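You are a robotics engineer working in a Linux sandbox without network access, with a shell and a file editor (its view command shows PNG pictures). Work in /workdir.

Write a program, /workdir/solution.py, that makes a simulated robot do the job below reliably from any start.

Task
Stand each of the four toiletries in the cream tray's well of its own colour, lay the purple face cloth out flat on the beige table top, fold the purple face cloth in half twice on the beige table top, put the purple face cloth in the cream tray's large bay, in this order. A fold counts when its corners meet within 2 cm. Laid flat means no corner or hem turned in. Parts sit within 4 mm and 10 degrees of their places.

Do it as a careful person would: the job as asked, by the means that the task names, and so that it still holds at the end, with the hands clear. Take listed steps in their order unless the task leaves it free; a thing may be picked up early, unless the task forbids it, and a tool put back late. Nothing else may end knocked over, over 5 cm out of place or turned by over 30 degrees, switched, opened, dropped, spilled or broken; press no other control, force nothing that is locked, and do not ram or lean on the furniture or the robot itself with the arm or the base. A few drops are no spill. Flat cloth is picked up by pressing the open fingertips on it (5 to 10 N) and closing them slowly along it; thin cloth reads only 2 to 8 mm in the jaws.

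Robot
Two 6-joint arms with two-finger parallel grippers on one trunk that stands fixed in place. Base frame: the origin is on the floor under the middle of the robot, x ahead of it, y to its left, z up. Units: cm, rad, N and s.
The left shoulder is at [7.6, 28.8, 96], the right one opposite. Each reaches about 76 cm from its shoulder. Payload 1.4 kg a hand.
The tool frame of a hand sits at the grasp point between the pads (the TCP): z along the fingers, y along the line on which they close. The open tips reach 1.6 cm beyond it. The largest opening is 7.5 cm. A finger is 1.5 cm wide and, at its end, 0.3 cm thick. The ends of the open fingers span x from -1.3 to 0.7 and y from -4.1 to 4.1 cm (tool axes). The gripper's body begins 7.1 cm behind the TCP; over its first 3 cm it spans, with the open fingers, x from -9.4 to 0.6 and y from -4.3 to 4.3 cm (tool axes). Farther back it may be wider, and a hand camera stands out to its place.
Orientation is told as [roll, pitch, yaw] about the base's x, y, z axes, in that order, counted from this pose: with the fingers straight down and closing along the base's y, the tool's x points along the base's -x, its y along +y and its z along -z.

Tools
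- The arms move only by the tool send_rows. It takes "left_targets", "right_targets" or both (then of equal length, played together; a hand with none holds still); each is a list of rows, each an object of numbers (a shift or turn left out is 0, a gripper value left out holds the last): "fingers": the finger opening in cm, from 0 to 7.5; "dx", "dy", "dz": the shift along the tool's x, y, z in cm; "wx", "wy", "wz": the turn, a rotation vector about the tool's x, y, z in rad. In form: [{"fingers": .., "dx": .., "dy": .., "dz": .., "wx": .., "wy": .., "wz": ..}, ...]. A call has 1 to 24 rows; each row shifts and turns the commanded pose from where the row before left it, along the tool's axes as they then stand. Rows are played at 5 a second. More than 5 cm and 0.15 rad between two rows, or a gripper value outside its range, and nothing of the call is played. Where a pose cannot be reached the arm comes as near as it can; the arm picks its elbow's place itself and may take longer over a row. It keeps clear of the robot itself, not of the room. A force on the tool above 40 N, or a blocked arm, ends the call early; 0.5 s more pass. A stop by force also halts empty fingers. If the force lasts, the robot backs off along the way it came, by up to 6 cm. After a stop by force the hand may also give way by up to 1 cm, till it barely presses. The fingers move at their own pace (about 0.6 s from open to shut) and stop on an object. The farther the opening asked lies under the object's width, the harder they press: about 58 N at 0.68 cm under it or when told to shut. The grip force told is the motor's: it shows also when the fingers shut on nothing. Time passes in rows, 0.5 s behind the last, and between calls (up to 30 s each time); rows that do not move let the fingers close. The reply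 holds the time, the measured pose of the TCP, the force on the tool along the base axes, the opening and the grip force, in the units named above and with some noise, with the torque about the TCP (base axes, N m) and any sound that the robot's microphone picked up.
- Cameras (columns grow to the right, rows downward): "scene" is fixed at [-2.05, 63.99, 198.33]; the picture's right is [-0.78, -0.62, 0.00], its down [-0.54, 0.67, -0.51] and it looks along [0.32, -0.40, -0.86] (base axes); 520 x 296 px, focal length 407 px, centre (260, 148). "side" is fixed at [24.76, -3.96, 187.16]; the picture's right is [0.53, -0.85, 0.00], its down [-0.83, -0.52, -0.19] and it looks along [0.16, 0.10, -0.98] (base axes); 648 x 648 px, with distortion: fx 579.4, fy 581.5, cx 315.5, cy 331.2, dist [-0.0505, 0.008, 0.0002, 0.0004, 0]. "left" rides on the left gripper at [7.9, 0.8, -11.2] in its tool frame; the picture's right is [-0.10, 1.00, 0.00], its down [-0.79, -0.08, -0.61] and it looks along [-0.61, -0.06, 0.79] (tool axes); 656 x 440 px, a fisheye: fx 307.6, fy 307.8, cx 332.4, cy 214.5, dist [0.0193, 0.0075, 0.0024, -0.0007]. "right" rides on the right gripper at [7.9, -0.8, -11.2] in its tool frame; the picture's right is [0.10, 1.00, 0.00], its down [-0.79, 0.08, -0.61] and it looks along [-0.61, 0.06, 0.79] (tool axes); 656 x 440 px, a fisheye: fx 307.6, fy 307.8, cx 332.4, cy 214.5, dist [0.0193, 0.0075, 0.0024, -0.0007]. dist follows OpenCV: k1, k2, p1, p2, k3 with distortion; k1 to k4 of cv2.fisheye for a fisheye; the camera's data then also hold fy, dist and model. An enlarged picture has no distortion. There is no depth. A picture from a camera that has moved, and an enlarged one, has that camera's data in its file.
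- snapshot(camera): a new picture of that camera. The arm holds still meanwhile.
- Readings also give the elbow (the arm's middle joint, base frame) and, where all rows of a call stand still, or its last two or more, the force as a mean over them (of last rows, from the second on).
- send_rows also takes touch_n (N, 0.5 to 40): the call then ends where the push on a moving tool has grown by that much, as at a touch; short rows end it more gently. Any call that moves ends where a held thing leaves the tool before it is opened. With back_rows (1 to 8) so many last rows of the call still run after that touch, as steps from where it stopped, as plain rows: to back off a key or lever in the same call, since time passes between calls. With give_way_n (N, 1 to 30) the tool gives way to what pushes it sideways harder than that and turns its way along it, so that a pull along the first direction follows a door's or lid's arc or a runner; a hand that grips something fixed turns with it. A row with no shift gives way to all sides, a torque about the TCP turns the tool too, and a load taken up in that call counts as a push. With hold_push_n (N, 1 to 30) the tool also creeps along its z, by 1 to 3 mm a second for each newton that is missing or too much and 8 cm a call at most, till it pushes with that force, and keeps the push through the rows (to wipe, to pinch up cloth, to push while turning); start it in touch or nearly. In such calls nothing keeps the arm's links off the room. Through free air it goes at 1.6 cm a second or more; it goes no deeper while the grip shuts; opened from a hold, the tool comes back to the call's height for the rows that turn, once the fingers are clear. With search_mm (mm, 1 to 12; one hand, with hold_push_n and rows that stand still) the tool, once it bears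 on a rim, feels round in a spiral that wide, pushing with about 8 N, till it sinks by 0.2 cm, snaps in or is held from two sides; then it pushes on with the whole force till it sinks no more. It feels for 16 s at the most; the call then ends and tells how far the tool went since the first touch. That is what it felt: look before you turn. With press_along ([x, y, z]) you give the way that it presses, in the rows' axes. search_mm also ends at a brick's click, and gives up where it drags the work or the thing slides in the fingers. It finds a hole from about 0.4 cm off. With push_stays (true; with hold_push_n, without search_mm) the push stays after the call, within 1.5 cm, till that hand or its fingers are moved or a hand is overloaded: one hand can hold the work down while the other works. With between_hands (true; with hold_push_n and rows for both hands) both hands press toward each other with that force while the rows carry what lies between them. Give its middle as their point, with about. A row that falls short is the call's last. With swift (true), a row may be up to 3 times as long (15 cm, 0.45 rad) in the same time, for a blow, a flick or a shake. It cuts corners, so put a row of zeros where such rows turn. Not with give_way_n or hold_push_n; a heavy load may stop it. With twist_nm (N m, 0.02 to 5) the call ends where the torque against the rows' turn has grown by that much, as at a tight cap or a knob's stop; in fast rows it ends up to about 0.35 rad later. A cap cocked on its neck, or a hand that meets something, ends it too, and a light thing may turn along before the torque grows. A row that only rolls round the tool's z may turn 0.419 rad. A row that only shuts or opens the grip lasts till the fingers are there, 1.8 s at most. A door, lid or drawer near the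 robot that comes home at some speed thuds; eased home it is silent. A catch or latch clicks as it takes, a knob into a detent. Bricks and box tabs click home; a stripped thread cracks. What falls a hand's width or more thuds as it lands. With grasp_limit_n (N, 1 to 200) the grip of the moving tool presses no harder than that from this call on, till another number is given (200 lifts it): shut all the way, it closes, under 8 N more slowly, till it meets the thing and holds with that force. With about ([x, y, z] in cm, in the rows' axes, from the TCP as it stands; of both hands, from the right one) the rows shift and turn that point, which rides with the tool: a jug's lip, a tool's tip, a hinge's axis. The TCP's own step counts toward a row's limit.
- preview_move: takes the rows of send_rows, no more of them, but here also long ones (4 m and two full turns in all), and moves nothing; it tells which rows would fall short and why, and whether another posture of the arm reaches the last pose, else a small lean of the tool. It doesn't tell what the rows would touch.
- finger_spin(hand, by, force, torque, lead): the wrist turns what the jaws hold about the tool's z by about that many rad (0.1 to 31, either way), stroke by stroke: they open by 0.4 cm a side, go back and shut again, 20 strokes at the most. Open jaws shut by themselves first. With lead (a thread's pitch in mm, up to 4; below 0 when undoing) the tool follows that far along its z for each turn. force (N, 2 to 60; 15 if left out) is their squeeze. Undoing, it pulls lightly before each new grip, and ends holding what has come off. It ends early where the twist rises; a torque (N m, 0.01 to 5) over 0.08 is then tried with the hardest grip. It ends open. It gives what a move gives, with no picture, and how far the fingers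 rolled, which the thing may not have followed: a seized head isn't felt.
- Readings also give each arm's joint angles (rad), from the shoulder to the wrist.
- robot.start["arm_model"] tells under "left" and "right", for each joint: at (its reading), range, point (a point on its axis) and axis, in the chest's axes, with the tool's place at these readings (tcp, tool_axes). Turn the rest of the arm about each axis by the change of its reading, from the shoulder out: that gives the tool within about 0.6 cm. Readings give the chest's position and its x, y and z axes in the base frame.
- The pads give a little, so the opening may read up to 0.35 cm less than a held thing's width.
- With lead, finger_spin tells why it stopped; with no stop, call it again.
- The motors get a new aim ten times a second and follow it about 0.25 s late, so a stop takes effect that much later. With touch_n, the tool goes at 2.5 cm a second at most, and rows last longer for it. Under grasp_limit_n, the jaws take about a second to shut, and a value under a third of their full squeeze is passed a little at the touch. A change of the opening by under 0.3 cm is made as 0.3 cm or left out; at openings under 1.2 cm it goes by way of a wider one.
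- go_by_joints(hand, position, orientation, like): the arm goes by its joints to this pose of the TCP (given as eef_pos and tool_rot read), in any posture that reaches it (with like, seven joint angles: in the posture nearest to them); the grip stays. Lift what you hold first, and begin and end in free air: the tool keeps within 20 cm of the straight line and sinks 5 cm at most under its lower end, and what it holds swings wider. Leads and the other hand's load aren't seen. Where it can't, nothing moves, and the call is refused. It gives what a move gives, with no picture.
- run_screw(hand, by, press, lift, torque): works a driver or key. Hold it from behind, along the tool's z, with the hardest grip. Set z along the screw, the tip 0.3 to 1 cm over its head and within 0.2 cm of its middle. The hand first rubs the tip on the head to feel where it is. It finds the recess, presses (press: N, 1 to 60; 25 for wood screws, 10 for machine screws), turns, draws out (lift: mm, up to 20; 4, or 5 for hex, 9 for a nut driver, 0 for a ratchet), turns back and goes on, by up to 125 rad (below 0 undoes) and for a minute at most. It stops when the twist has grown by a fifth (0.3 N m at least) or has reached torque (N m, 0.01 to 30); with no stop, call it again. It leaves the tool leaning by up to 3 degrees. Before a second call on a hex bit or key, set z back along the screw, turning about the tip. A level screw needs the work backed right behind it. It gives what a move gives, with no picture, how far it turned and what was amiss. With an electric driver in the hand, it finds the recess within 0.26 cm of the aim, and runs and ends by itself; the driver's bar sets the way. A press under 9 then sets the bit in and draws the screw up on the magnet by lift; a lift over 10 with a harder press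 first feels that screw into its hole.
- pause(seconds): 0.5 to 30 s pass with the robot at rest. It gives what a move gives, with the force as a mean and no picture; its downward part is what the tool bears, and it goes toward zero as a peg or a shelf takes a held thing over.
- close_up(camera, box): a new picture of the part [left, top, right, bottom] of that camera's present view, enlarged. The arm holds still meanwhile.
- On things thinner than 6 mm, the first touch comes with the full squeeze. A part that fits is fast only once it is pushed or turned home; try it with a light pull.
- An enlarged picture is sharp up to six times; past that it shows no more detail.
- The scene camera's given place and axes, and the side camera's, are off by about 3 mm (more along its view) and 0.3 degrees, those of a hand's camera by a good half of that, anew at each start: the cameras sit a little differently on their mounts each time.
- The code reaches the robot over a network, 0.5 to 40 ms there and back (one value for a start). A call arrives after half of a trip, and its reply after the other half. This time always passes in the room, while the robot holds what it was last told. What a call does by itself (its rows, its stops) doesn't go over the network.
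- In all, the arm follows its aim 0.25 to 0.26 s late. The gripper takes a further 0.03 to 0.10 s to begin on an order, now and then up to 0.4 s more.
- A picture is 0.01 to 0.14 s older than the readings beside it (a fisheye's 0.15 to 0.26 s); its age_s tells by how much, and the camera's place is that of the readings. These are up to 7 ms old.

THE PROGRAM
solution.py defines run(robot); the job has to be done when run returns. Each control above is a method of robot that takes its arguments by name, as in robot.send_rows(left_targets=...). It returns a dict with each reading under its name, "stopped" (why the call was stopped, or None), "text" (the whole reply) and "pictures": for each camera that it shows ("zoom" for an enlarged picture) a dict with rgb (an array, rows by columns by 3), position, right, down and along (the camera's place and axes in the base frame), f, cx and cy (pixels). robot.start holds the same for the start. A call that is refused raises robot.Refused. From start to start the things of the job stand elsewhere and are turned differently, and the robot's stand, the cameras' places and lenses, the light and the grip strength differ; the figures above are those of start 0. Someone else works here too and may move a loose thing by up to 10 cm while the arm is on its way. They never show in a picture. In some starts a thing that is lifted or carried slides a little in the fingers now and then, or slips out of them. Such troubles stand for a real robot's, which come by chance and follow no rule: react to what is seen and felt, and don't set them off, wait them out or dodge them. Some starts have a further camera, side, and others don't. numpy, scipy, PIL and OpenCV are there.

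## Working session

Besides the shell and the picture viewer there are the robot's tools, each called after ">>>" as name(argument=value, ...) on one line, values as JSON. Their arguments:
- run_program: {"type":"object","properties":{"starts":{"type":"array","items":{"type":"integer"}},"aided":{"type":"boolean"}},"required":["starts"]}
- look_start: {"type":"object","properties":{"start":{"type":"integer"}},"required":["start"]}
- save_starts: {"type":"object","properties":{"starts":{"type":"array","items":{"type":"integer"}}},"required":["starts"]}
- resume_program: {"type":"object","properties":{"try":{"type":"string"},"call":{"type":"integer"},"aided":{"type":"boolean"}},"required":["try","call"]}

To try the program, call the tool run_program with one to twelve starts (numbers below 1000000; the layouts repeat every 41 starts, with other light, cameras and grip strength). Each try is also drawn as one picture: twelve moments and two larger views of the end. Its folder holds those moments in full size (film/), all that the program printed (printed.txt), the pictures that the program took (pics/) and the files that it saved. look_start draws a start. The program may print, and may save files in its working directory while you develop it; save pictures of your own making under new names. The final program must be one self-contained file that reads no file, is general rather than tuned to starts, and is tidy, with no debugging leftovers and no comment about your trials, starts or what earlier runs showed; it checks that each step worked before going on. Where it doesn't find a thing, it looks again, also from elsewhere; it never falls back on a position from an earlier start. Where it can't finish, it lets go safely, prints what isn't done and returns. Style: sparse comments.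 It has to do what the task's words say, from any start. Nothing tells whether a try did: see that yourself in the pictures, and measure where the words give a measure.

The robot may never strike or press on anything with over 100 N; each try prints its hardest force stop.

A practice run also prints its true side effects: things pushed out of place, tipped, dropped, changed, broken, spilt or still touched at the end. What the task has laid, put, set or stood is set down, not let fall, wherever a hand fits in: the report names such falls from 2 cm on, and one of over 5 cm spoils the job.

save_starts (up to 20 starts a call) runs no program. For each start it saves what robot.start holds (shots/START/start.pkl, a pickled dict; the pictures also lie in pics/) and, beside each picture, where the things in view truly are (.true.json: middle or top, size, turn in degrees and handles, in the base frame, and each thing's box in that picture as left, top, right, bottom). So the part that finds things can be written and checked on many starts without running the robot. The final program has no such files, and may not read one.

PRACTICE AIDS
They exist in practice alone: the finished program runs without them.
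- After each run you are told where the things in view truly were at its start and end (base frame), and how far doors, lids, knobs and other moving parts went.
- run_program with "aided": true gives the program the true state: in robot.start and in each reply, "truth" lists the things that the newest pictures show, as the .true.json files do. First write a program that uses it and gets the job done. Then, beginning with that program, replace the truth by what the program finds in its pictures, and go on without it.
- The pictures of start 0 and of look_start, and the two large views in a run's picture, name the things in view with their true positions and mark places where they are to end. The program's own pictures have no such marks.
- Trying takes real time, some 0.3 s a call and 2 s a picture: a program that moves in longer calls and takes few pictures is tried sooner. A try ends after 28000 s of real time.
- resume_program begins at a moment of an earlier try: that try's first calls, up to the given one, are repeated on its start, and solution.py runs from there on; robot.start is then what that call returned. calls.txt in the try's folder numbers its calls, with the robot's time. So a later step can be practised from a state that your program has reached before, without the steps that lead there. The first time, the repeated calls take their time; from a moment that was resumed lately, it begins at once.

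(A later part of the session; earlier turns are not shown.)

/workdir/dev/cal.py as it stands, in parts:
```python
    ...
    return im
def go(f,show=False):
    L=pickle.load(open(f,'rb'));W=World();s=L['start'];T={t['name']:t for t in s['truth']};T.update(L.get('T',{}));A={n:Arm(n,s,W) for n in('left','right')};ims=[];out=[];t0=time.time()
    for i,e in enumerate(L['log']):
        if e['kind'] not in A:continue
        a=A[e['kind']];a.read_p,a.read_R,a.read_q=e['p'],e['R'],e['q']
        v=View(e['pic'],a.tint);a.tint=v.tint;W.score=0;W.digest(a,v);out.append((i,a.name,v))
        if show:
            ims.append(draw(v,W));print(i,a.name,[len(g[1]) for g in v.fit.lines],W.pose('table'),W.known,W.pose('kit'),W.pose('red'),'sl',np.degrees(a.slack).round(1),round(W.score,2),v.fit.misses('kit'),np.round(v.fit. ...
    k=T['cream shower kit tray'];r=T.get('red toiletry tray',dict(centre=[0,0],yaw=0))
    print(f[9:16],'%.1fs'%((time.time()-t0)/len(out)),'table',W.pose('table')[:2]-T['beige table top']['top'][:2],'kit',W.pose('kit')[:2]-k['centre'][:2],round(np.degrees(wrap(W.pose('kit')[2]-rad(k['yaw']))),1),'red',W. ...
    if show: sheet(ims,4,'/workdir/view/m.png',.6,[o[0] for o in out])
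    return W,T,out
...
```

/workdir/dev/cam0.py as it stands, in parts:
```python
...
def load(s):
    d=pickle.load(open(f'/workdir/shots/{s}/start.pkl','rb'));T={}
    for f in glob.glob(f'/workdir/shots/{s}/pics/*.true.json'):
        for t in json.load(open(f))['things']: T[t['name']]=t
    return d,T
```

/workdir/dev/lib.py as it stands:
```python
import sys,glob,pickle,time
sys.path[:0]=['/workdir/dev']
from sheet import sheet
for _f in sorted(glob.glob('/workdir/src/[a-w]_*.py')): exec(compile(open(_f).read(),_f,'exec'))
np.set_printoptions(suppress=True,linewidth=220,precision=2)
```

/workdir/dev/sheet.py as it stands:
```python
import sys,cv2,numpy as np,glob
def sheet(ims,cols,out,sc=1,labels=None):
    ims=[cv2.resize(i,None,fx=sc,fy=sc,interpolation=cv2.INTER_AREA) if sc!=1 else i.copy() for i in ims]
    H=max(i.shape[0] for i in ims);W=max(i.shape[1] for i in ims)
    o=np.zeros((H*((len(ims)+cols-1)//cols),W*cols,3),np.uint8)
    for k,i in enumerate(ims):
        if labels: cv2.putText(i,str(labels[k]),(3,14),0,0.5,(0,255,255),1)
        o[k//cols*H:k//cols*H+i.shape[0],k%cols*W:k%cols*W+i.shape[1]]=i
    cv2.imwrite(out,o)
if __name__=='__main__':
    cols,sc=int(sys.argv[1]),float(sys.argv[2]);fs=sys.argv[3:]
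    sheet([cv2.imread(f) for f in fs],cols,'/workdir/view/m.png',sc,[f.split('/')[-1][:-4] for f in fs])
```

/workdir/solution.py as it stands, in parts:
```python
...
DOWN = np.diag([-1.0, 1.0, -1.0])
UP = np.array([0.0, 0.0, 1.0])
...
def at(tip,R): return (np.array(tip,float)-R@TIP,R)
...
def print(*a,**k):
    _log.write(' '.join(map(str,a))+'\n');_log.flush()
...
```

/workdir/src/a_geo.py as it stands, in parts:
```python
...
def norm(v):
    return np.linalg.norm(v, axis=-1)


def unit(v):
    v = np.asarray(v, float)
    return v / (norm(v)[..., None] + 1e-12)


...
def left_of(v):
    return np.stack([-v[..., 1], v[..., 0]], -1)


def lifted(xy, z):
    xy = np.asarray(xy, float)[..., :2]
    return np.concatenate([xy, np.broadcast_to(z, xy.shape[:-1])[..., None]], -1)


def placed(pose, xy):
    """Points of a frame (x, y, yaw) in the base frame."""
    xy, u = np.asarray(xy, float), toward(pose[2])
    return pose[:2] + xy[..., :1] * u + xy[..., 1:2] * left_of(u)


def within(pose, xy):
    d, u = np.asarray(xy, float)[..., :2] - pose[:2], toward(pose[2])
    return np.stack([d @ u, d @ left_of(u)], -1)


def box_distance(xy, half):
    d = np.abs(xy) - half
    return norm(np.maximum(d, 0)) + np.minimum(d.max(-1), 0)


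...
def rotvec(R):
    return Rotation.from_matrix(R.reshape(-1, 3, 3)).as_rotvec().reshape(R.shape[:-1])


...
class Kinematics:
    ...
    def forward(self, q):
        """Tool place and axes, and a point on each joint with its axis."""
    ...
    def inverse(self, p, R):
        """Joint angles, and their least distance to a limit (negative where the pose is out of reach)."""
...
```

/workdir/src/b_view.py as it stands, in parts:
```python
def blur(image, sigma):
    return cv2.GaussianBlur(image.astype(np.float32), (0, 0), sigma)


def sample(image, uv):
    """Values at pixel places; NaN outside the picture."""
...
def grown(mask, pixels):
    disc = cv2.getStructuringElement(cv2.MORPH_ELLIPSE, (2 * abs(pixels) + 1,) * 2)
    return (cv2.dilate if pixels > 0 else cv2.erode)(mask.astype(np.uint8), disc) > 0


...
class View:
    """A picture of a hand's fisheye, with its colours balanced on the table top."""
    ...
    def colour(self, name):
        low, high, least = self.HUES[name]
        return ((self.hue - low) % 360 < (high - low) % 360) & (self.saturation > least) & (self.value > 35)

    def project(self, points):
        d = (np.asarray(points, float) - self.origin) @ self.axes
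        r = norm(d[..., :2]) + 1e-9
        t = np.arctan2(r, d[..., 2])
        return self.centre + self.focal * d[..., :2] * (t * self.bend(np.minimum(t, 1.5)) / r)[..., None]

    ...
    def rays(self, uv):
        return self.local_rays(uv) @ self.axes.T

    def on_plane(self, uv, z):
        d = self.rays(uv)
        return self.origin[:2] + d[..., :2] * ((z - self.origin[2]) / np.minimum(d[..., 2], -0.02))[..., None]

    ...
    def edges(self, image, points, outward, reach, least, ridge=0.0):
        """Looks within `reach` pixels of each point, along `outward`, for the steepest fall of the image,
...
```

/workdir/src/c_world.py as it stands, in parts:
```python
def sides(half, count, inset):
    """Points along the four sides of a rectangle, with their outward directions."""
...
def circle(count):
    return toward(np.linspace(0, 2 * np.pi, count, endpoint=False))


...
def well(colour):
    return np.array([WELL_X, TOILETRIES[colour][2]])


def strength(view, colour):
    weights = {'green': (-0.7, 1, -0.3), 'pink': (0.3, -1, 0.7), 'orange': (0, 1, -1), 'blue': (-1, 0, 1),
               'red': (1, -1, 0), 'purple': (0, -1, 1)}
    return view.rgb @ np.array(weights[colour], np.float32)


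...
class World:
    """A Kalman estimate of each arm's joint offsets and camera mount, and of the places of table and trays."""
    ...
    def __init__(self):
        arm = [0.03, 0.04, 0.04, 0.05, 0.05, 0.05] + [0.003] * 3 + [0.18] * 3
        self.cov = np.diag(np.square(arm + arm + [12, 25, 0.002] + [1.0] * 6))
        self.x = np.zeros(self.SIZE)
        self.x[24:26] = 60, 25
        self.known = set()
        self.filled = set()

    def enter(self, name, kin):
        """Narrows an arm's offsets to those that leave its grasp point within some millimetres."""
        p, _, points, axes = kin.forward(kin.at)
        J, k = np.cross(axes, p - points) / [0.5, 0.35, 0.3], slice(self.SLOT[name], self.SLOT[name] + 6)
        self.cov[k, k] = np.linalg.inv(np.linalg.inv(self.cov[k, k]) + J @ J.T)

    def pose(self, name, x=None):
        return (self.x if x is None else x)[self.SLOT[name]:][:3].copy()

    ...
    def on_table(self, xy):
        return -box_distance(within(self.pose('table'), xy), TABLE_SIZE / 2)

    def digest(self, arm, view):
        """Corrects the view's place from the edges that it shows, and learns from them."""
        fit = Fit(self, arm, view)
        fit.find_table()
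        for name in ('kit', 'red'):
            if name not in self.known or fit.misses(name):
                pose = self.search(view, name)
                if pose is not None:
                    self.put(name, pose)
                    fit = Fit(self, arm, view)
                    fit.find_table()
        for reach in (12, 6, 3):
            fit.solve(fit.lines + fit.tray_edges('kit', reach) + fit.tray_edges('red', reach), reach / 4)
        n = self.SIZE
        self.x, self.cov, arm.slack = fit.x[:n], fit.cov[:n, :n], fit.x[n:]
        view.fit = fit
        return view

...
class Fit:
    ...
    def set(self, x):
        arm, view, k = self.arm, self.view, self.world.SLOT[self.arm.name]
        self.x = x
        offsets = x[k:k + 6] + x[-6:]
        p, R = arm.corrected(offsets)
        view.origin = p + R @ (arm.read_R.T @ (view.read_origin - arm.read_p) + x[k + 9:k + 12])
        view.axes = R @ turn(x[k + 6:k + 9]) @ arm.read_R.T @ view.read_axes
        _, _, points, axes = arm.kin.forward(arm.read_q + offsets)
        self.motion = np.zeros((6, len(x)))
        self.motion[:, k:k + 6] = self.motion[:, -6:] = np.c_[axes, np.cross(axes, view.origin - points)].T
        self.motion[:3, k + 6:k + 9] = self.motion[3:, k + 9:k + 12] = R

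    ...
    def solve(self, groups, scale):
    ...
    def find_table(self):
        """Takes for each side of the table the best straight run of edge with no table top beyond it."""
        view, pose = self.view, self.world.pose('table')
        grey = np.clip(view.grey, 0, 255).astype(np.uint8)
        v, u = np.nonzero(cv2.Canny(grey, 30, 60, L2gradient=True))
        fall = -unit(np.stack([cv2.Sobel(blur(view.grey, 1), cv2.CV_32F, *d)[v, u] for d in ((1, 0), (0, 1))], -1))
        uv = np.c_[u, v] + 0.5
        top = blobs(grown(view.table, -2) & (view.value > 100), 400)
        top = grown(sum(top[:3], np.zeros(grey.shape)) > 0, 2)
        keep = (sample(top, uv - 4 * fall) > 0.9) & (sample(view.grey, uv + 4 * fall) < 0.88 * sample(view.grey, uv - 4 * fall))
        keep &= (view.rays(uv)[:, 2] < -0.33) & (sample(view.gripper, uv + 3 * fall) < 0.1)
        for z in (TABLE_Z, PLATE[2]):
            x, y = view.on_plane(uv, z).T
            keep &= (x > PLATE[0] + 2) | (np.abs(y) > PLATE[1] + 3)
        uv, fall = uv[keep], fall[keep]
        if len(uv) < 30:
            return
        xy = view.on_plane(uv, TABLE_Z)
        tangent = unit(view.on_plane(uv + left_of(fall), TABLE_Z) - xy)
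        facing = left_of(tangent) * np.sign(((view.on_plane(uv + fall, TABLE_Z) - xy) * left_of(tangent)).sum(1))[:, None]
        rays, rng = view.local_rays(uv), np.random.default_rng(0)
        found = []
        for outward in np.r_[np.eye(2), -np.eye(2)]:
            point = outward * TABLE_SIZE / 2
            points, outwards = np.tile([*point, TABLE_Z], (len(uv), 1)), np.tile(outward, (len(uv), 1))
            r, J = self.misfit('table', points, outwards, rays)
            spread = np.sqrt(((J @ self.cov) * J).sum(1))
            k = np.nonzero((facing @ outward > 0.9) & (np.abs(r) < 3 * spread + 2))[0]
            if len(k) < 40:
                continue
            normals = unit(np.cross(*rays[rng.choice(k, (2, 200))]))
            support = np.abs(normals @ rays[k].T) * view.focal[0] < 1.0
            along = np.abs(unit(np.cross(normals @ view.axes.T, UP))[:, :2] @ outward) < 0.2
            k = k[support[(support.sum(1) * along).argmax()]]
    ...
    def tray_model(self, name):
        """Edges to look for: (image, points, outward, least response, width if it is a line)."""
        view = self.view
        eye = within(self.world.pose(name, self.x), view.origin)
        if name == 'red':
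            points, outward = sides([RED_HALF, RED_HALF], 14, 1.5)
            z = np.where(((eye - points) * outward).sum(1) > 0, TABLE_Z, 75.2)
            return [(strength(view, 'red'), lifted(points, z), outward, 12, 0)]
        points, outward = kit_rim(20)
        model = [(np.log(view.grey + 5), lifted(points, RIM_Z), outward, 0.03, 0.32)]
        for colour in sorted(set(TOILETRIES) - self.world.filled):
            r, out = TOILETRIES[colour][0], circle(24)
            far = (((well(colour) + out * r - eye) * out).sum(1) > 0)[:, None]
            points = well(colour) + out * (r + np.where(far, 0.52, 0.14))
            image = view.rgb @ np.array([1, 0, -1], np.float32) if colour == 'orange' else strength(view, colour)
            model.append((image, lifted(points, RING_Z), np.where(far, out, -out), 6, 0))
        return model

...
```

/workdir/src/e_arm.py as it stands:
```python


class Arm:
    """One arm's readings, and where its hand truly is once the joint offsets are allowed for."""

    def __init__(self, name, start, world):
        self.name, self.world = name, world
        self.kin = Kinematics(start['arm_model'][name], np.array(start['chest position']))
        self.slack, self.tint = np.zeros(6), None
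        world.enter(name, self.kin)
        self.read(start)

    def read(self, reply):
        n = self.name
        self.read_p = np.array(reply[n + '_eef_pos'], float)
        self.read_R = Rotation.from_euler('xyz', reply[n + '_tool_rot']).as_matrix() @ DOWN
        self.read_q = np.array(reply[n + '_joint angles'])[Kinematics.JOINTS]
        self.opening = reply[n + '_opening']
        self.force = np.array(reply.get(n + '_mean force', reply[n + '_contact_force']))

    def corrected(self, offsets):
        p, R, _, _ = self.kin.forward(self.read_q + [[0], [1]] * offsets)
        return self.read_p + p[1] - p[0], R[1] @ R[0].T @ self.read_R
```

```bash
cd /workdir; python3 - <<'E'
s=open('src/c_world.py').read()
a=s.index("    def enter(self");b=s.index("    def pose(self, name, x=None)")
s=s[:a]+s[b:]
s=s.replace("[0.03, 0.04, 0.04, 0.05, 0.05, 0.05]","[0.008, 0.008, 0.008, 0.04, 0.035, 0.05]")
s=s.replace("""        offsets = x[k:k + 6] + x[-6:]
        p, R = arm.corrected(offsets)
""","""        p, R = arm.corrected(x[k:k + 6], x[-6:])
""").replace("arm.kin.forward(arm.read_q + offsets)","arm.kin.forward(arm.read_q + x[k:k + 6] + x[-6:])")
s=s.replace("""        self.motion[:3, k + 6:k + 9]""","""        self.motion[3:, k:k + 6] -= arm.zeroing
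        self.motion[:3, k + 6:k + 9]""")
open('src/c_world.py','w').write(s)
s=open('src/e_arm.py').read()
s=s.replace("        world.enter(name, self.kin)\n","""        # The offsets tilt the hand but leave its grasp point true at a pose in the middle of the reach.
        self.middle = self.kin.inverse(lifted(self.kin.base + [33, 0], 90), DOWN)[0]
        p, _, points, axes = self.kin.forward(self.middle)
        self.zeroing = np.cross(axes, p - points).T
""")
a=s.index("    def corrected")
s=s[:a]+'''    def error(self, q, offsets, slack):
        """The shift and turn from the pose that is read at these joint angles to the true one."""
        p, R, _, _ = self.kin.forward(np.array([q, q + offsets + slack, self.middle, self.middle + offsets]))
        return p[1] - p[0] - (p[3] - p[2]), R[1] @ R[0].T

    def corrected(self, offsets, slack):
        shift, rotation = self.error(self.read_q, offsets, slack)
        return self.read_p + shift, rotation @ self.read_R
'''
open('src/e_arm.py','w').write(s)
E
python3 dev/cal.py; python3 dev/cal.py 12 | tail -18
```

```text
start1/ 0.3s table [ 0.1  -0.07] kit [0.18 0.09] 0.1 red [ 0.07 -0.01] 0.2 L [-0.3 -0.   0.1 -0.  -1.1 -0.3] R [ 0.4  0.  -0.   0.   2.2 -2.7]
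start12 0.3s table [0.85 0.02] kit [0.55 0.02] -0.5 red [-1.03 -0.06] -0.5 L [ 0.2 -0.2  0.3  2.  -2.5 -1.3] R [ 0.5 -0.1 -0.2 -0.2  0.2 -3.9]
start14 0.3s table [0.03 0.11] kit [-0.04  0.09] -0.3 red [-0.01  0.03] 0.1 L [ 0.4  0.1  0.1 -0.5  1.  -2.4] R [ 0.5 -0.1  0.1  2.8  1.6  0.3]
start17 0.4s table [ 0.05 -0.06] kit [ 0.05 -0.02] -0.2 red [-0.01 -0.18] -0.2 L [ 0.2 -0.2  0.3  3.   0.3 -1.2] R [ 0.3 -0.  -0.  -0.7  0.8 -0.2]
start2/ 0.3s table [ 0.08 -0.04] kit [0.18 0.09] -0.3 red [-0.02 -0.29] 0.2 L [ 0.5 -0.1 -0.  -0.5  1.9 -0.7] R [ 0.2 -0.3 -0.2 -3.5  1.5 -2.8]
start21 0.4s table [0.06 0.15] kit [ 0.14 -0.01] -0.2 red [0.08 0.08] -0.2 L [ 0.2 -0.3 -0.   1.5  0.9 -4. ] R [ 0.2 -0.1  0.   2.8  0.8  2.8]
start27 0.5s table [ 0.14 -0.16] kit [ 0.18 -0.11] -0.3 red [ 0.16 -0.15] 0.0 L [ 0.3 -0.2  0.   2.9  1.1  4.7] R [ 0.4 -0.4 -0.1  0.2  1.2  1.2]
start28 0.4s table [0.05 0.05] kit [0.09 0.1 ] 0.0 red [ 0.11 -0.04] -0.1 L [-0.1 -0.  -0.1 -1.3 -0.4  1.1] R [ 0.1 -0.2  0.1  1.1  0.5  3.3]
start33 0.4s table [0.02 0.16] kit [0.   0.28] -0.1 red [-0.13 -0.22] 0.1 L [-0.4  0.4 -0.1 -1.3 -2.1  2.2] R [-0.3  0.  -0.   0.3 -0.2  2.9]
start39 0.3s table [ 0.15 -0.15] kit [ 0.13 -0.13] 0.2 red [-0.   -0.15] -0.7 L [ 0.  -0.   0.2  2.9  1.6  2.3] R [-0.2  0.1 -0.  -0.1  0.4  0.6]
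start40 0.4s table [0.12 0.08] kit [0.08 0.26] -0.2 red [ 0.22 -0.1 ] -0.2 L [-0.3 -0.1  0.2  0.7 -1.5 -3.7] R [0.5 0.2 0.1 3.4 1.4 0.7]
start7/ 0.4s table [ 0.08 -0.07] kit [0.1  0.09] 0.1 red [ 0.09 -0.22] 0.2 L [ 0.5  0.1  0.1  2.5  1.  -2.2] R [-0.  -0.3 -0.  -1.3  0.   0.4]
0 left [44, 44, 19] [54.67 33.46  0.  ] {'kit'} [38.1  52.31  0.16] [0. 0. 0.] sl [-0.   0.1  0.1  0.  -0.  -0. ] 1.85 False [  0.93 114.  ]
1 right [36, 27] [54.82 33.28  0.  ] {'red', 'kit'} [38.23 52.21  0.16] [ 27.1  -15.07  -0.08] sl [ 0.1  0.   0.1  0.1 -0.1 -0. ] 0 False [0. 0.]
6 left [44, 40] [54.79 33.3   0.  ] {'red', 'kit'} [38.19 52.15  0.16] [ 27.08 -15.05  -0.08] sl [-0.   0.1 -0.  -0.  -0.1 -0.1] 0 False [  0.94 147.  ]
7 right [33] [54.99 33.3   0.  ] {'red', 'kit'} [38.36 52.14  0.16] [ 27.3  -15.16  -0.08] sl [-0.  -0.1 -0.1 -0.  -0.4  0.2] 0 False [0. 0.]
8 left [46, 37] [54.99 33.32  0.  ] {'red', 'kit'} [38.38 52.15  0.16] [ 27.3  -15.14  -0.08] sl [ 0.   0.1  0.  -0.1 -0.1 -0.1] 0 False [  0.9 144. ]
9 right [39] [55.23 33.37  0.  ] {'red', 'kit'} [38.6  52.19  0.16] [ 27.63 -15.12  -0.09] sl [-0.1 -0.1 -0.1 -0.1 -0.3  0.4] 0 False [0. 0.]
10 left [] [55.15 33.36  0.  ] {'red', 'kit'} [38.5  52.16  0.16] [ 27.57 -15.13  -0.09] sl [-0.1 -0.1 -0.1 -0.1  0.2  0.1] 0 False [  0.88 129.  ]
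11 right [43] [55.35 33.38  0.  ] {'red', 'kit'} [38.65 52.17  0.16] [ 28.14 -15.19  -0.08] sl [-0.5 -0.1  0.1  0.1  0.2  0.5] 0 False [0. 0.]
12 left [40] [55.32 33.32  0.  ] {'red', 'kit'} [38.63 52.18  0.16] [ 28.13 -15.23  -0.08] sl [ 0.   0.1  0.2 -0.   0.  -0. ] 0 False [  0.85 152.  ]
13 right [42] [55.36 33.33  0.  ] {'red', 'kit'} [38.64 52.19  0.16] [ 28.27 -15.21  -0.08] sl [-0.5 -0.1 -0.1 -0.   0.3  0.2] 0 False [0. 4.]
14 left [39, 26, 16] [55.34 33.34  0.  ] {'red', 'kit'} [38.6  52.19  0.16] [ 28.26 -15.2   -0.08] sl [ 0.  -0.1 -0.1 -0.  -0.1 -0. ] 0 False [  0.91 122.  ]
15 right [] [55.31 33.27  0.  ] {'red', 'kit'} [38.53 52.11  0.15] [ 28.47 -15.24  -0.08] sl [-0.6 -0.1 -0.2 -0.2  0.2  0.2] 0 False [ 0.68 25.  ]
16 right [27] [55.33 33.25  0.  ] {'red', 'kit'} [38.53 52.09  0.15] [ 28.63 -15.17  -0.08] sl [ 0.3  0.   0.1  0.1 -0.1 -0.1] 0 False [0. 0.]
17 left [17] [55.44 33.2   0.  ] {'red', 'kit'} [38.65 52.09  0.15] [ 28.85 -15.2   -0.08] sl [ 0.2  0.2  0.3  0.2  0.3 -0.1] 0.83 True [ 0.28 40.  ]
18 left [46] [55.35 33.09  0.  ] {'red', 'kit'} [38.45 51.97  0.15] [ 29.13 -15.27  -0.08] sl [ 0.6  0.1  0.1  0.2  0.6 -0.7] 0 False [ 0.67 21.  ]
19 left [] [55.35 33.02  0.  ] {'red', 'kit'} [38.45 51.92  0.15] [ 29.17 -15.36  -0.08] sl [ 0.   0.3  0.3  0.2  0.3 -0.1] 0 False [0. 0.]
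start12 0.4s table [0.85 0.02] kit [0.55 0.02] -0.5 red [-1.03 -0.06] -0.5 L [ 0.2 -0.2  0.3  2.  -2.5 -1.3] R [ 0.5 -0.1 -0.2 -0.2  0.2 -3.9]
```

```bash
cd /workdir; python3 - <<'E'
import cv2
im=cv2.imread('view/m.png');cv2.imwrite('view/m.png',cv2.resize(im[:264,394:1576],None,fx=1.3,fy=1.3))
E
```

```text
(no output)
```

View /workdir/view/m.png

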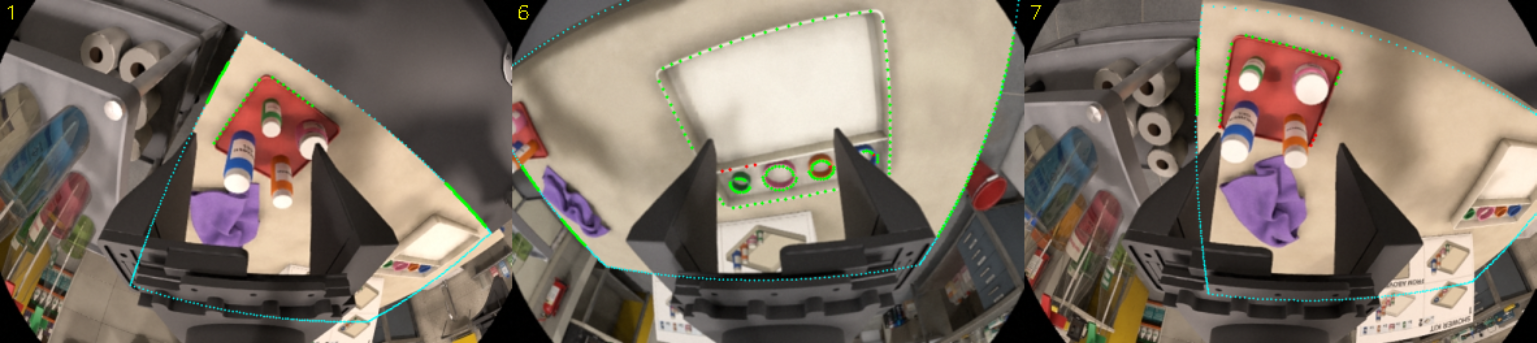

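```bash
cd /workdir; python3 - <<'E'
s=open('src/c_world.py').read()
s=s.replace("""        for z in (TABLE_Z, PLATE[2]):
            x, y = view.on_plane(uv, z).T
            keep &= (x > PLATE[0] + 2) | (np.abs(y) > PLATE[1] + 3)
""","")
s=s.replace("""        for outward in np.r_[np.eye(2), -np.eye(2)]:
""","""        for outward in np.r_[np.eye(2), -np.eye(2)]:
            if outward[0] < 0 and view.origin[0] < PLATE[0] + 6:
                continue
""")
s=s.replace("        view, pose = self.view, self.world.pose('table')\n        grey","        view = self.view\n        grey")
open('src/c_world.py','w').write(s)
E
python3 dev/cal.py
```

```text
start1/ 0.3s table [ 0.16 -0.07] kit [0.19 0.09] 0.1 red [ 0.11 -0.02] 0.2 L [-0.3  0.   0.1 -0.1 -1.1 -0.3] R [ 0.3  0.  -0.1 -0.   2.2 -2.7]
start12 0.3s table [ 0.41 -0.14] kit [0.22 0.01] -0.3 red [-0.07 -0.15] 0.1 L [-0.3 -0.1  0.   2.2 -2.3 -1.9] R [ 0.5  0.2 -0.2 -1.6  2.1 -4.8]
start14 0.3s table [0.06 0.1 ] kit [-0.01  0.09] -0.3 red [0.08 0.04] 0.1 L [ 0.3  0.1  0.  -0.5  1.1 -2.4] R [ 0.5 -0.1  0.1  2.8  1.7  0.3]
start17 0.3s table [ 0.08 -0.12] kit [ 0.04 -0.06] -0.2 red [ 0.   -0.23] -0.2 L [ 0.1 -0.2  0.3  3.   0.3 -1.2] R [ 0.3  0.1 -0.1 -0.7  0.9 -0.2]
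start2/ 0.3s table [ 0.09 -0.02] kit [0.18 0.11] -0.4 red [-0.08 -0.24] 0.1 L [ 0.5 -0.1 -0.1 -0.5  1.9 -0.7] R [ 0.3 -0.3 -0.1 -3.6  1.6 -2.8]
start21 0.4s table [0.13 0.28] kit [0.15 0.04] -0.2 red [0.11 0.12] -0.3 L [ 0.2 -0.3 -0.   1.5  1.  -4. ] R [0.1 0.  0.  2.6 0.7 2.7]
start27 0.5s table [ 0.25 -0.15] kit [ 0.23 -0.12] -0.3 red [ 0.21 -0.14] 0.0 L [ 0.3 -0.3  0.   2.9  1.1  4.7] R [ 0.4 -0.3 -0.1  0.2  1.4  1.1]
start28 0.4s table [0.11 0.1 ] kit [0.11 0.07] -0.0 red [ 0.   -0.02] -0.2 L [-0.2  0.1 -0.1 -1.4 -0.3  1. ] R [ 0.1 -0.1  0.   1.   0.4  3.2]
start33 0.3s table [-0.    0.13] kit [-0.04  0.24] -0.0 red [-0.14 -0.22] 0.2 L [-0.5  0.4 -0.2 -1.3 -2.1  2.2] R [-0.2  0.  -0.   0.3 -0.2  2.9]
start39 0.3s table [ 0.38 -0.12] kit [ 0.22 -0.1 ] 0.1 red [ 0.09 -0.11] -0.5 L [ 0.3 -0.1  0.1  3.   1.4  2.4] R [-0.2  0.1  0.  -0.3  0.6  0.5]
start40 0.3s table [0.26 0.01] kit [0.14 0.21] -0.2 red [ 0.23 -0.11] -0.3 L [-0.4  0.1  0.1  0.5 -1.5 -3.8] R [0.4 0.2 0.  3.3 1.4 0.6]
start7/ 0.4s table [ 0.11 -0.08] kit [0.09 0.08] 0.2 red [ 0.1  -0.23] 0.3 L [ 0.4  0.2  0.1  2.5  1.  -2.2] R [ 0.  -0.3 -0.  -1.3  0.1  0.4]
```

```bash
cd /workdir; cat > src/d_find.py <<'E'


CAP_SHARE = 0.78
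CAP_HEIGHT = 1.4


def across(axis):
    u = unit(np.cross(axis, [1.0, 0, 0] if abs(axis[0]) < 0.7 else [0, 1.0, 0]))
    return u, np.cross(axis, u)


def outline(colour, foot, axis, eye):
    """The edges of a toiletry as seen from `eye`: points, their tangents, outward directions, and which are the cap's."""
    r, h, _ = TOILETRIES[colour]
    front = eye - foot - axis * ((eye - foot) @ axis)
    graze = math.acos(min(r / norm(front), 1.0))
    front, side = unit(front), np.cross(axis, unit(front))

    def ring(angles):
        return np.cos(angles)[:, None] * front + np.sin(angles)[:, None] * side

    heights = np.linspace(0.4, h - CAP_HEIGHT - 0.4, 12)
    flanks, base = ring(np.repeat([-graze, graze], 12)), ring(np.linspace(-0.9, 0.9, 14) * graze)
    cap = ring(np.linspace(0, 2 * np.pi, 24, endpoint=False))
    points = foot + np.r_[flanks * r + np.tile(heights, 2)[:, None] * axis, base * r, cap * r * CAP_SHARE + h * axis]
    tangents = np.r_[np.tile(axis, (24, 1)), np.cross(axis, base), np.cross(axis, cap)]
    outward = np.r_[flanks, base - axis, cap]
    return points, tangents, outward, np.arange(len(points)) >= 38


def fit_toiletry(view, colour, foot, axis, doubt, tilt=1e-4, cap=True, reaches=(10, 5, 2.5)):
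    """Refines a toiletry's foot and axis on its edges. Also gives the shares of body and cap edges that were found."""
    images = strength(view, colour), view.rgb[..., 2].copy()
    information = np.diag(1 / np.square([*doubt, tilt, tilt]))
    x, basis, start = np.zeros(5), np.array(across(axis)), (foot, axis)
    for reach in reaches:
        points, _, outward, top = outline(colour, foot, axis, view.origin)
        uv, ok = np.zeros((len(points), 2)), np.zeros(len(points), bool)
        for image, part in zip(images, (~top, top)):
            uv[part], ok[part] = view.edges(image, points[part], outward[part], reach, 4)
        clear = (view.at(view.gripper, points) < 0.1) & (cap | ~top)
        ok &= clear & (sample(view.gripper, uv) < 0.1)
        d = view.rays(uv)
        for _ in range(4):
            points, tangents, _, _ = outline(colour, foot, axis, view.origin)
            normal = unit(np.cross(points - view.origin, tangents))
            r = (normal * d).sum(1) * view.focal[0]
            push = -normal / norm(points - view.origin)[:, None] * view.focal[0]
            J = np.c_[push, (push @ basis.T) * ((points - foot) @ axis)[:, None]]
            weight = ok / (1 + (4 * r / reach) ** 2)
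            x = x - np.linalg.solve(J.T @ (J * weight[:, None]) + information, J.T @ (r * weight) + information @ x)
            foot, axis = start[0] + x[:3], unit(start[1] + x[3:] @ basis)
    good = ok & (np.abs(r) < 1.3)
    view.dbg = uv, ok, r * np.sign((normal * outward).sum(1)), top
    return foot, axis, good[~top].sum() / max(clear[~top].sum(), 16), good[top].sum() / max(clear[top].sum(), 12)


def find_standing(view, colour, world, near=None, radius=45.0):
    """The foot of an upright toiletry in this view, or None."""
    r, h, _ = TOILETRIES[colour]
    centre = view.origin[:2] if near is None else near[:2]
    grid = (centre + np.stack(np.mgrid[-radius:radius:0.4, -radius:radius:0.4], -1)).reshape(-1, 2)
    grid = grid[(world.on_table(grid) > 1) & (norm(grid - view.origin[:2]) < 45)]
    paint, white = blur(view.colour(colour), 1.0), view.plain & (view.value > 110) & (view.coolness > 0.0)
    grid = grid[np.nan_to_num(view.at(grown(paint > 0.3, 14), lifted(grid, FLOOR_Z + h - 2))) > 0]
    if not len(grid):
        return None
    grid = grid[:: len(grid) // 20000 + 1]
    front = unit(view.origin[:2] - grid)[:, None]

    def seen(image, ahead, aside, up):
        ahead, aside, up = (np.array(a, float)[:, None] for a in np.broadcast_arrays(ahead, aside, up))
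        return np.nan_to_num(view.at(image, lifted(grid[:, None] + front * ahead + left_of(front) * aside, FLOOR_Z + up[:, 0])))

    a = np.tile([-1.0, -0.5, 0, 0.5, 1.0], 3)
    top = h - CAP_HEIGHT
    body = seen(paint, r * np.cos(a), r * np.sin(a), np.repeat([0.4, top - 1.0, top - 0.3], 5)).mean(1)
    spill = seen(paint, [0, 0, 0, 0, r + 0.7, -0.3 * r, 0], np.array([-1, 1, -1, 1, 0, 0, 0]) * (r + 0.7), [1, 1, top, top, 0, h, h]).mean(1)
    cap = seen(white, *(circle(8) * 0.55 * r).T, h).mean(1)
    score = body + 0.5 * cap - spill
    for _ in range(3):
        k = score.argmax()
        if score[k] < 0.6 or body[k] < 0.2:
            break
        foot, _, body_share, cap_share = fit_toiletry(view, colour, lifted(grid[k], world.ground(grid[k])), UP, (1.0, 1.0, 0.08))
        view.dbg2 = score[k], body[k], cap[k], body_share, cap_share
        if body_share > 0.3 and body_share + cap_share > 0.9:
            return foot
        score[norm(grid - grid[k]) < 3] = 0
    return None
E
python3 - <<'E'
s=open('/workdir/src/c_world.py').read()
s=s.replace("""    def digest(self""","""    def ground(self, xy):
        trays = [(self.pose(n), half) for n, half in (('kit', KIT_HALF), ('red', RED_HALF)) if n in self.known]
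        return FLOOR_Z if any(box_distance(within(pose, xy), half) < 0 for pose, half in trays) else TABLE_Z

    def digest(self""")
open('/workdir/src/c_world.py','w').write(s)
E
cat > dev/bot.py <<'E'
exec(open('/workdir/dev/cal.py').read().split("if __name__")[0])
N=dict(blue='shower gel bottle',orange='shampoo bottle',pink='hand cream jar',green='deodorant stick')
import os
if not os.path.exists('dev/views.pkl'):
    o=[]
    for f in sorted(glob.glob('runs/007*/log.pkl')):
        W,T,out=go(f);o.append((f,W.x,W.known,T,[(i,n,v.origin,v.axes,v.tint) for i,n,v in out]))
    pickle.dump(o,open('dev/views.pkl','wb'))
E={c:[] for c in N};RR={c:[] for c in N};t0=time.time();n=0;miss=[];bad=[]
for f,x,known,T,vs in pickle.load(open('dev/views.pkl','rb')):
    L=pickle.load(open(f,'rb'));W=World();W.x=x;W.known=known
    for i,arm,o,ax,tint in vs:
        v=View(L['log'][i]['pic'],tint);v.origin,v.axes=o,ax
        for c in N:
            tr=np.array(T[N[c]]['centre']);v.dbg2=None;ft=find_standing(v,c,W);n+=1
            pts=np.array([lifted(tr,75.),lifted(tr,74.4+TOILETRIES[c][1])]);vis=(v.at(grown(v.gripper,6),pts)<.1).all() and norm(tr[:2]-o[:2])<35
            if ft is None:
                if vis: miss.append(v.raw[:,:,::-1]);print('miss',f[9:16],i,c,np.round(v.dbg2,2) if v.dbg2 else None)
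                continue
            e=ft[:2]-tr[:2]
            if norm(e)>.7: print('BAD',f[9:16],i,c,e,np.round(v.dbg2,2),vis,norm(tr[:2]-o[:2]).round());bad.append(v.raw[:,:,::-1])
            else:
                E[c].append(e);uv,ok,r,top=v.dbg;d=norm(ft-o)/307;RR[c].append([np.median(r[ok&m])*d if (ok&m).any() else 0 for m in (np.arange(62)<24,(np.arange(62)>=24)&~top,top)]+list(v.dbg2))
for c in N: print(c,len(E[c]),np.mean(E[c],0),np.std(E[c],0),np.median(RR[c],0),np.percentile(RR[c],5,axis=0)[3:])
print((time.time()-t0)/n)
if miss+bad: sheet((bad+miss)[:16],4,'view/m.png',.6)
E
python3 dev/bot.py | tail -50
```

```text
BAD start2/ 7 blue [-1.83 -1.51] [1.09 0.59 1.   0.48 0.92] False 19.0
miss start2/ 7 orange [1.46 0.96 1.   0.19 0.96]
BAD start2/ 7 pink [-1.44 -1.11] [1.06 0.6  1.   0.68 0.33] True 9.0
BAD start2/ 7 green [-1.73 -1.39] [0.96 0.46 1.   0.55 0.71] False 12.0
miss start2/ 9 pink [0.61 0.26 1.   0.47 0.42]
BAD start2/ 15 pink [26.35 46.94] [0.97 0.6  0.98 0.58 0.33] False 61.0
miss start2/ 18 pink [0.73 0.34 0.8  0.11 0.21]
miss start2/ 19 blue [1.03 0.53 1.   0.54 0.36]
BAD start21 1 blue [0.78 2.37] [1.   0.5  1.   0.44 0.67] False 33.0
BAD start21 6 blue [0.37 1.06] [1.07 0.57 1.   0.85 0.5 ] False 18.0
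BAD start21 6 orange [0.54 1.14] [1.26 0.76 1.   0.5  0.47] False 17.0
miss start21 6 pink [0.85 0.35 1.   0.39 0.42]
BAD start21 6 green [0.38 1.15] [0.94 0.44 1.   1.   0.54] True 12.0
BAD start21 7 pink [0.31 0.75] [0.7  0.29 0.93 0.58 0.42] True 5.0
miss start21 7 green None
BAD start27 1 blue [-1.55  0.1 ] [1.15 0.65 1.   0.67 0.88] False 37.0
BAD start27 1 green [-1.09  0.22] [0.92 0.43 0.98 0.69 0.83] False 30.0
miss start27 12 pink [1.17 0.67 1.   0.45 0.38]
BAD start28 0 pink [ 9.7  51.68] [0.77 0.4  0.8  0.55 0.5 ] False 82.0
BAD start28 1 blue [1.   1.61] [1.14 0.64 1.   0.89 0.62] True 32.0
miss start28 1 pink [1.23 0.73 1.   0.42 0.46]
BAD start28 1 green [1.   1.22] [0.91 0.41 1.   1.   0.58] True 25.0
miss start28 9 green None
BAD start28 15 pink [11.72 51.88] [0.83 0.64 0.57 0.6  0.42] False 82.0
miss start33 9 green None
BAD start33 12 pink [20.14 66.87] [0.7  0.48 0.5  0.5  0.42] False 61.0
miss start33 18 pink [1.26 0.76 1.   0.39 0.5 ]
miss start39 1 pink [1.3  0.8  1.   0.54 0.3 ]
miss start39 17 pink [0.71 0.3  0.88 0.08 0.21]
BAD start39 19 pink [-1.63 -0.99] [1.44 0.94 1.   0.61 0.38] True 28.0
BAD start40 1 orange [1.03 0.65] [1.31 0.81 0.99 0.45 0.58] True 28.0
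BAD start40 1 pink [0.86 0.97] [1.26 0.76 1.   0.47 0.46] False 20.0
BAD start40 7 blue [0.39 0.71] [1.13 0.63 1.   0.67 0.5 ] False 18.0
BAD start40 7 orange [0.66 0.65] [1.27 0.77 1.   0.45 0.67] True 18.0
BAD start40 7 pink [0.72 0.76] [0.88 0.38 1.   0.66 0.42] True 11.0
BAD start40 7 green [0.53 0.77] [0.9  0.4  1.   0.97 0.58] True 11.0
miss start40 9 green None
miss start40 18 pink [0.84 0.37 1.   0.   0.21]
miss start40 19 pink [0.84 0.34 1.   0.03 0.08]
BAD start7/ 1 blue [-1.2  -0.77] [1.15 0.65 1.   0.65 0.9 ] True 29.0
BAD start7/ 1 orange [-0.99 -0.79] [1.12 0.69 0.88 1.   0.92] False 31.0
BAD start7/ 1 green [-0.81 -0.56] [0.94 0.44 1.   1.   1.  ] False 21.0
miss start7/ 9 pink None
miss start7/ 17 pink [0.78 0.42 0.73 0.26 0.08]
miss start7/ 18 pink [1.4  0.92 0.95 0.   0.5 ]
blue 58 [0.07 0.06] [0.25 0.2 ] [ 0.01 -0.01  0.12  1.12  0.62  1.    0.94  0.5 ] [0.74 0.29 0.91 0.5  0.42]
orange 68 [0.11 0.02] [0.19 0.21] [-0.01 -0.02  0.11  1.32  0.83  1.    0.79  0.52] [1.03 0.56 0.86 0.58 0.31]
pink 33 [0.1  0.09] [0.2  0.18] [ 0.02 -0.01  0.14  0.91  0.42  1.    0.77  0.38] [0.66 0.29 0.86 0.53 0.19]
green 40 [0.03 0.02] [0.22 0.19] [ 0.   -0.03  0.1   0.96  0.46  1.    0.99  0.71] [0.87 0.37 1.   0.68 0.5 ]
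0.05501181766635082
```

```bash
cd /workdir; python3 - <<'E'
s=open('src/d_find.py').read()
s=s.replace("CAP_SHARE = 0.78","CAP_SHARE = 0.85")
s=s.replace("""    grid = grid[np.nan_to_num(""","""    if 'kit' in world.known and colour not in world.filled:
        ring = placed(world.pose('kit'), well(colour) + circle(12) * (r + 1.2))
        hull = cv2.convexHull(view.project(np.r_[lifted(ring, FLOOR_Z), lifted(ring, RING_Z)]).astype(np.int32))
        cv2.fillConvexPoly(paint, hull, 0)
    grid = grid[np.nan_to_num(""")
open('src/d_find.py','w').write(s)
s=open('dev/cal.py').read()
s=s.replace("for i,e in enumerate(L['log']):","for i,e in list(enumerate(L['log']))*REP:").replace("def go(f,show=False)","def go(f,show=False,REP=1)")
open('dev/cal.py','w').write(s)
s=open('dev/bot.py').read()
s=s.replace("go(f);","go(f,REP=2);out=out[len(out)//2:];")
open('dev/bot.py','w').write(s)
E
rm dev/views.pkl; python3 dev/bot.py | tail -n +13
```

```text
BAD start12 19 pink [-1.85 -0.24] [1.43 0.94 0.99 0.43 0.56] False 27.0
miss start14 9 green None
miss start14 18 pink [1.17 0.67 1.   0.05 1.  ]
miss start17 7 green None
miss start21 7 green None
miss start28 9 green None
miss start33 9 blue None
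miss start33 9 green None
BAD start39 19 pink [-1.69 -1.1 ] [1.44 0.94 1.   0.55 1.  ] True 28.0
miss start40 9 green None
miss start40 18 pink [1.32 0.82 1.   0.13 1.  ]
miss start40 19 pink [0.67 0.35 0.62 0.   0.53]
miss start7/ 17 pink None
miss start7/ 18 pink [1.39 0.92 0.94 0.   0.67]
blue 69 [-0.01 -0.08] [0.18 0.12] [ 0.01 -0.06 -0.    1.12  0.62  1.    0.91  1.  ] [0.78 0.29 0.97 0.49 0.82]
orange 77 [ 0.02 -0.07] [0.13 0.13] [-0.01 -0.06 -0.01  1.34  0.84  1.    0.79  0.96] [1.01 0.55 0.87 0.56 0.7 ]
pink 50 [-0.02 -0.02] [0.13 0.09] [ 0.01 -0.06  0.01  0.97  0.51  1.    0.63  1.  ] [0.63 0.27 0.8  0.39 0.79]
green 50 [-0.04 -0.07] [0.16 0.1 ] [ 0.   -0.05  0.    0.94  0.44  1.    1.    1.  ] [0.87 0.37 1.   0.62 0.81]
0.04776127677146203
```

```bash
cd /workdir; cat > dev/t.py <<'E'
exec(open('/workdir/dev/lib.py').read())
N=dict(blue='shower gel bottle',orange='shampoo bottle',pink='hand cream jar',green='deodorant stick');ims=[]
for f,x,known,T,vs in pickle.load(open('dev/views.pkl','rb')):
  if f[9:16] not in('start12','start39','start40'):continue
  L=pickle.load(open(f,'rb'));W=World();W.x=x;W.known=known
  for i,arm,o,ax,tint in vs:
    if i not in(17,19):continue
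    v=View(L['log'][i]['pic'],tint);v.origin,v.axes=o,ax;im=cv2.resize(v.raw[:,:,::-1],None,fx=3,fy=3,interpolation=cv2.INTER_CUBIC)
    for c in N:
        for u in v.project(outline(c,lifted(T[N[c]]['centre'],74.4),UP,o)[0]): cv2.circle(im,tuple((u*3).astype(int)),2,(0,255,255),-1)
    for u in v.project(lifted(placed(W.pose('red'),sides([8,8],20,0)[0]),75.2)): cv2.circle(im,tuple((u*3).astype(int)),2,(255,255,0),-1)
    u=v.project(np.array(T['shampoo bottle']['centre']))*3;ims.append(cv2.getRectSubPix(im,(560,500),tuple(u)))
sheet(ims,3,'view/m.png',.9)
E
python3 dev/t.py
```

```text
(no output)
```

View /workdir/view/m.png

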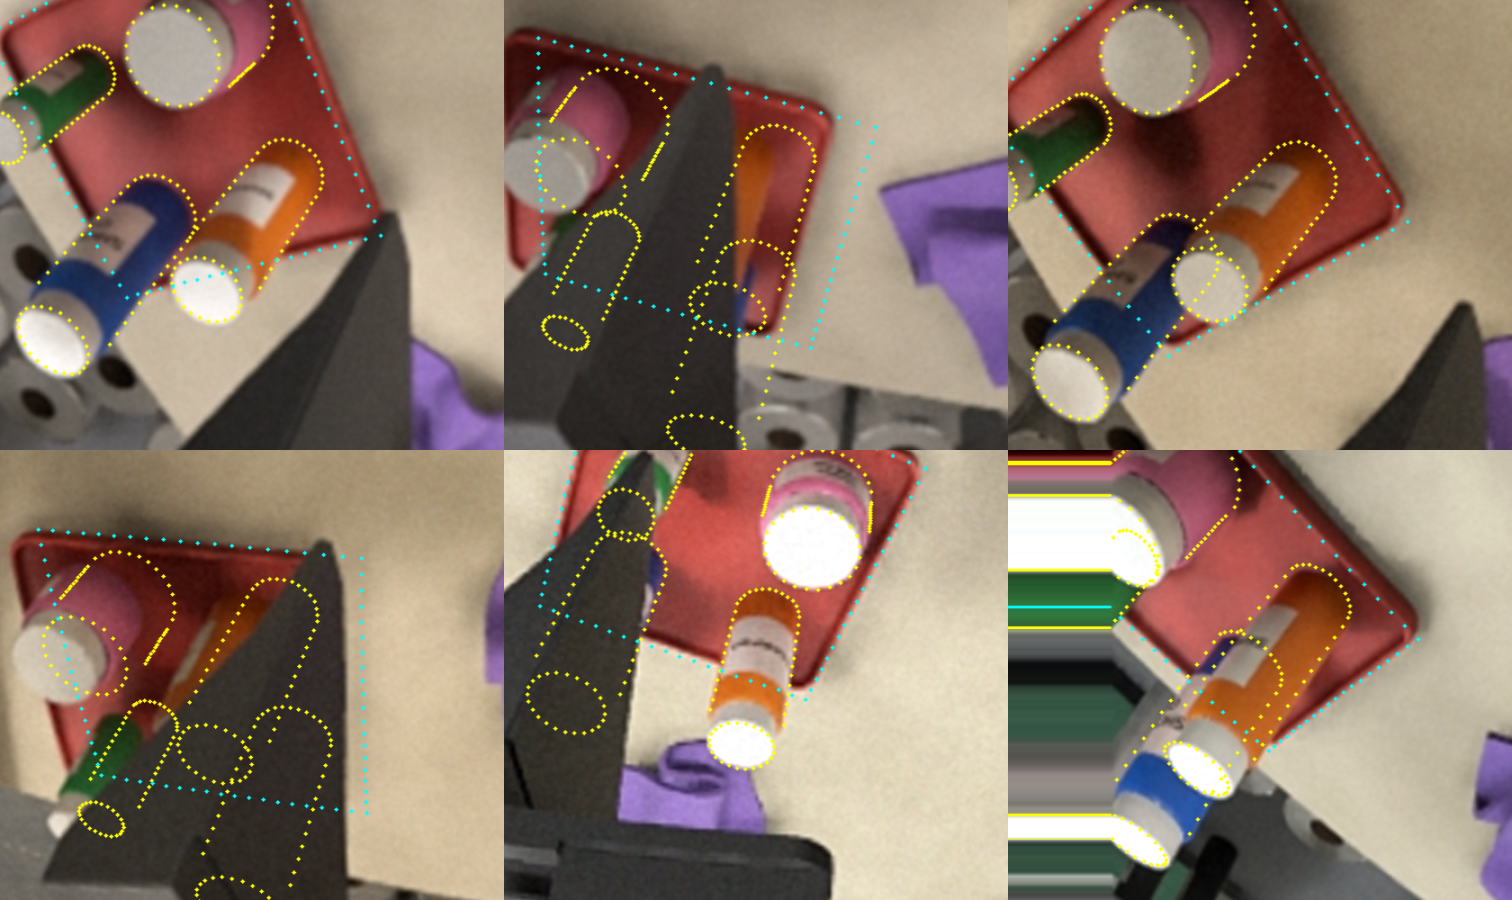

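```bash
cd /workdir; cat > dev/t.py <<'E'
exec(open('/workdir/dev/lib.py').read())
for r in(12,39):
  L=pickle.load(open(f'runs/007_start{r}/log.pkl','rb'))
  for i,e in enumerate(L['log']):
    if e['kind'] in('left','right'):
        c=e['pic'];print(r,i,e['kind'][0],e['R'].T@(c['position']-e['p']),np.round(e['R'].T@c['along'],3),e['aim'][0]-e['p'],np.degrees(norm(rotvec(e['R'].T@e['aim'][1]))).round(1),e['q'],c['age_s'])
E
python3 dev/t.py | grep -E " (1|6|16|17|18|19) "; tail -8 runs/007_start12/calls.txt | cut -c1-200
```

```text
12 1 r [  7.94  -0.74 -11.26] [-0.61  0.06  0.79] [0.04 0.06 0.09] 0.2 [ 0.39 -0.29  2.08  1.36  1.57  0.04] 0.205
12 6 l [  7.91   0.75 -11.26] [-0.61 -0.06  0.79] [-0.03 -0.05  0.03] 0.8 [-0.69  0.26  1.53  1.34  1.58 -0.69] 0.19
12 16 r [  7.95  -0.75 -11.24] [-0.61  0.06  0.79] [-0.11 -0.03 -0.03] 0.2 [ 0.39 -0.29  2.07  1.36  1.57  0.04] 0.213
12 17 l [  7.91   0.72 -11.26] [-0.61 -0.06  0.79] [ 0.03 -0.05 -0.03] 0.3 [0.74 0.43 1.34 1.37 1.57 0.56] 0.194
12 18 l [  7.88   0.75 -11.3 ] [-0.61 -0.06  0.79] [ 0.04  0.05 -0.02] 0.1 [0.52 0.64 1.28 0.98 1.66 0.33] 0.207
12 19 l [  7.89   0.78 -11.27] [-0.61 -0.06  0.79] [-0.08 -0.05 -0.23] 0.3 [ 0.68  0.8   0.86  1.48  1.57 -0.54] 0.203
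39 1 r [  7.82  -0.8  -11.22] [-0.61  0.06  0.79] [-0.08  0.07  0.02] 0.2 [ 0.38 -0.29  2.07  1.36  1.57  0.04] 0.211
39 6 l [  7.9    0.8  -11.26] [-0.61 -0.06  0.79] [-0.01 -0.03  0.05] 0.7 [-0.71  0.3   1.48  1.35  1.58 -0.71] 0.193
39 16 r [  7.84  -0.8  -11.23] [-0.61  0.06  0.79] [-0.06 -0.04  0.01] 0.2 [ 0.39 -0.29  2.07  1.36  1.57  0.04] 0.199
39 17 l [  7.9    0.78 -11.28] [-0.61 -0.06  0.79] [-0.08 -0.05  0.  ] 0.3 [0.73 0.43 1.34 1.37 1.57 0.56] 0.209
39 18 l [  7.88   0.79 -11.25] [-0.61 -0.06  0.79] [-0.1   0.03 -0.27] 0.3 [0.51 0.64 1.26 0.98 1.66 0.33] 0.185
39 19 l [  7.88   0.79 -11.27] [-0.61 -0.06  0.79] [ 0.03 -0.12  0.01] 0.3 [ 0.69  0.79  0.88  1.47  1.57 -0.53] 0.202
24 17.1 s send_rows
25 17.1 s snapshot
26 19.9 s send_rows
27 20.0 s snapshot
28 21.5 s send_rows
29 21.5 s snapshot
30 23.8 s send_rows
31 23.8 s snapshot
```

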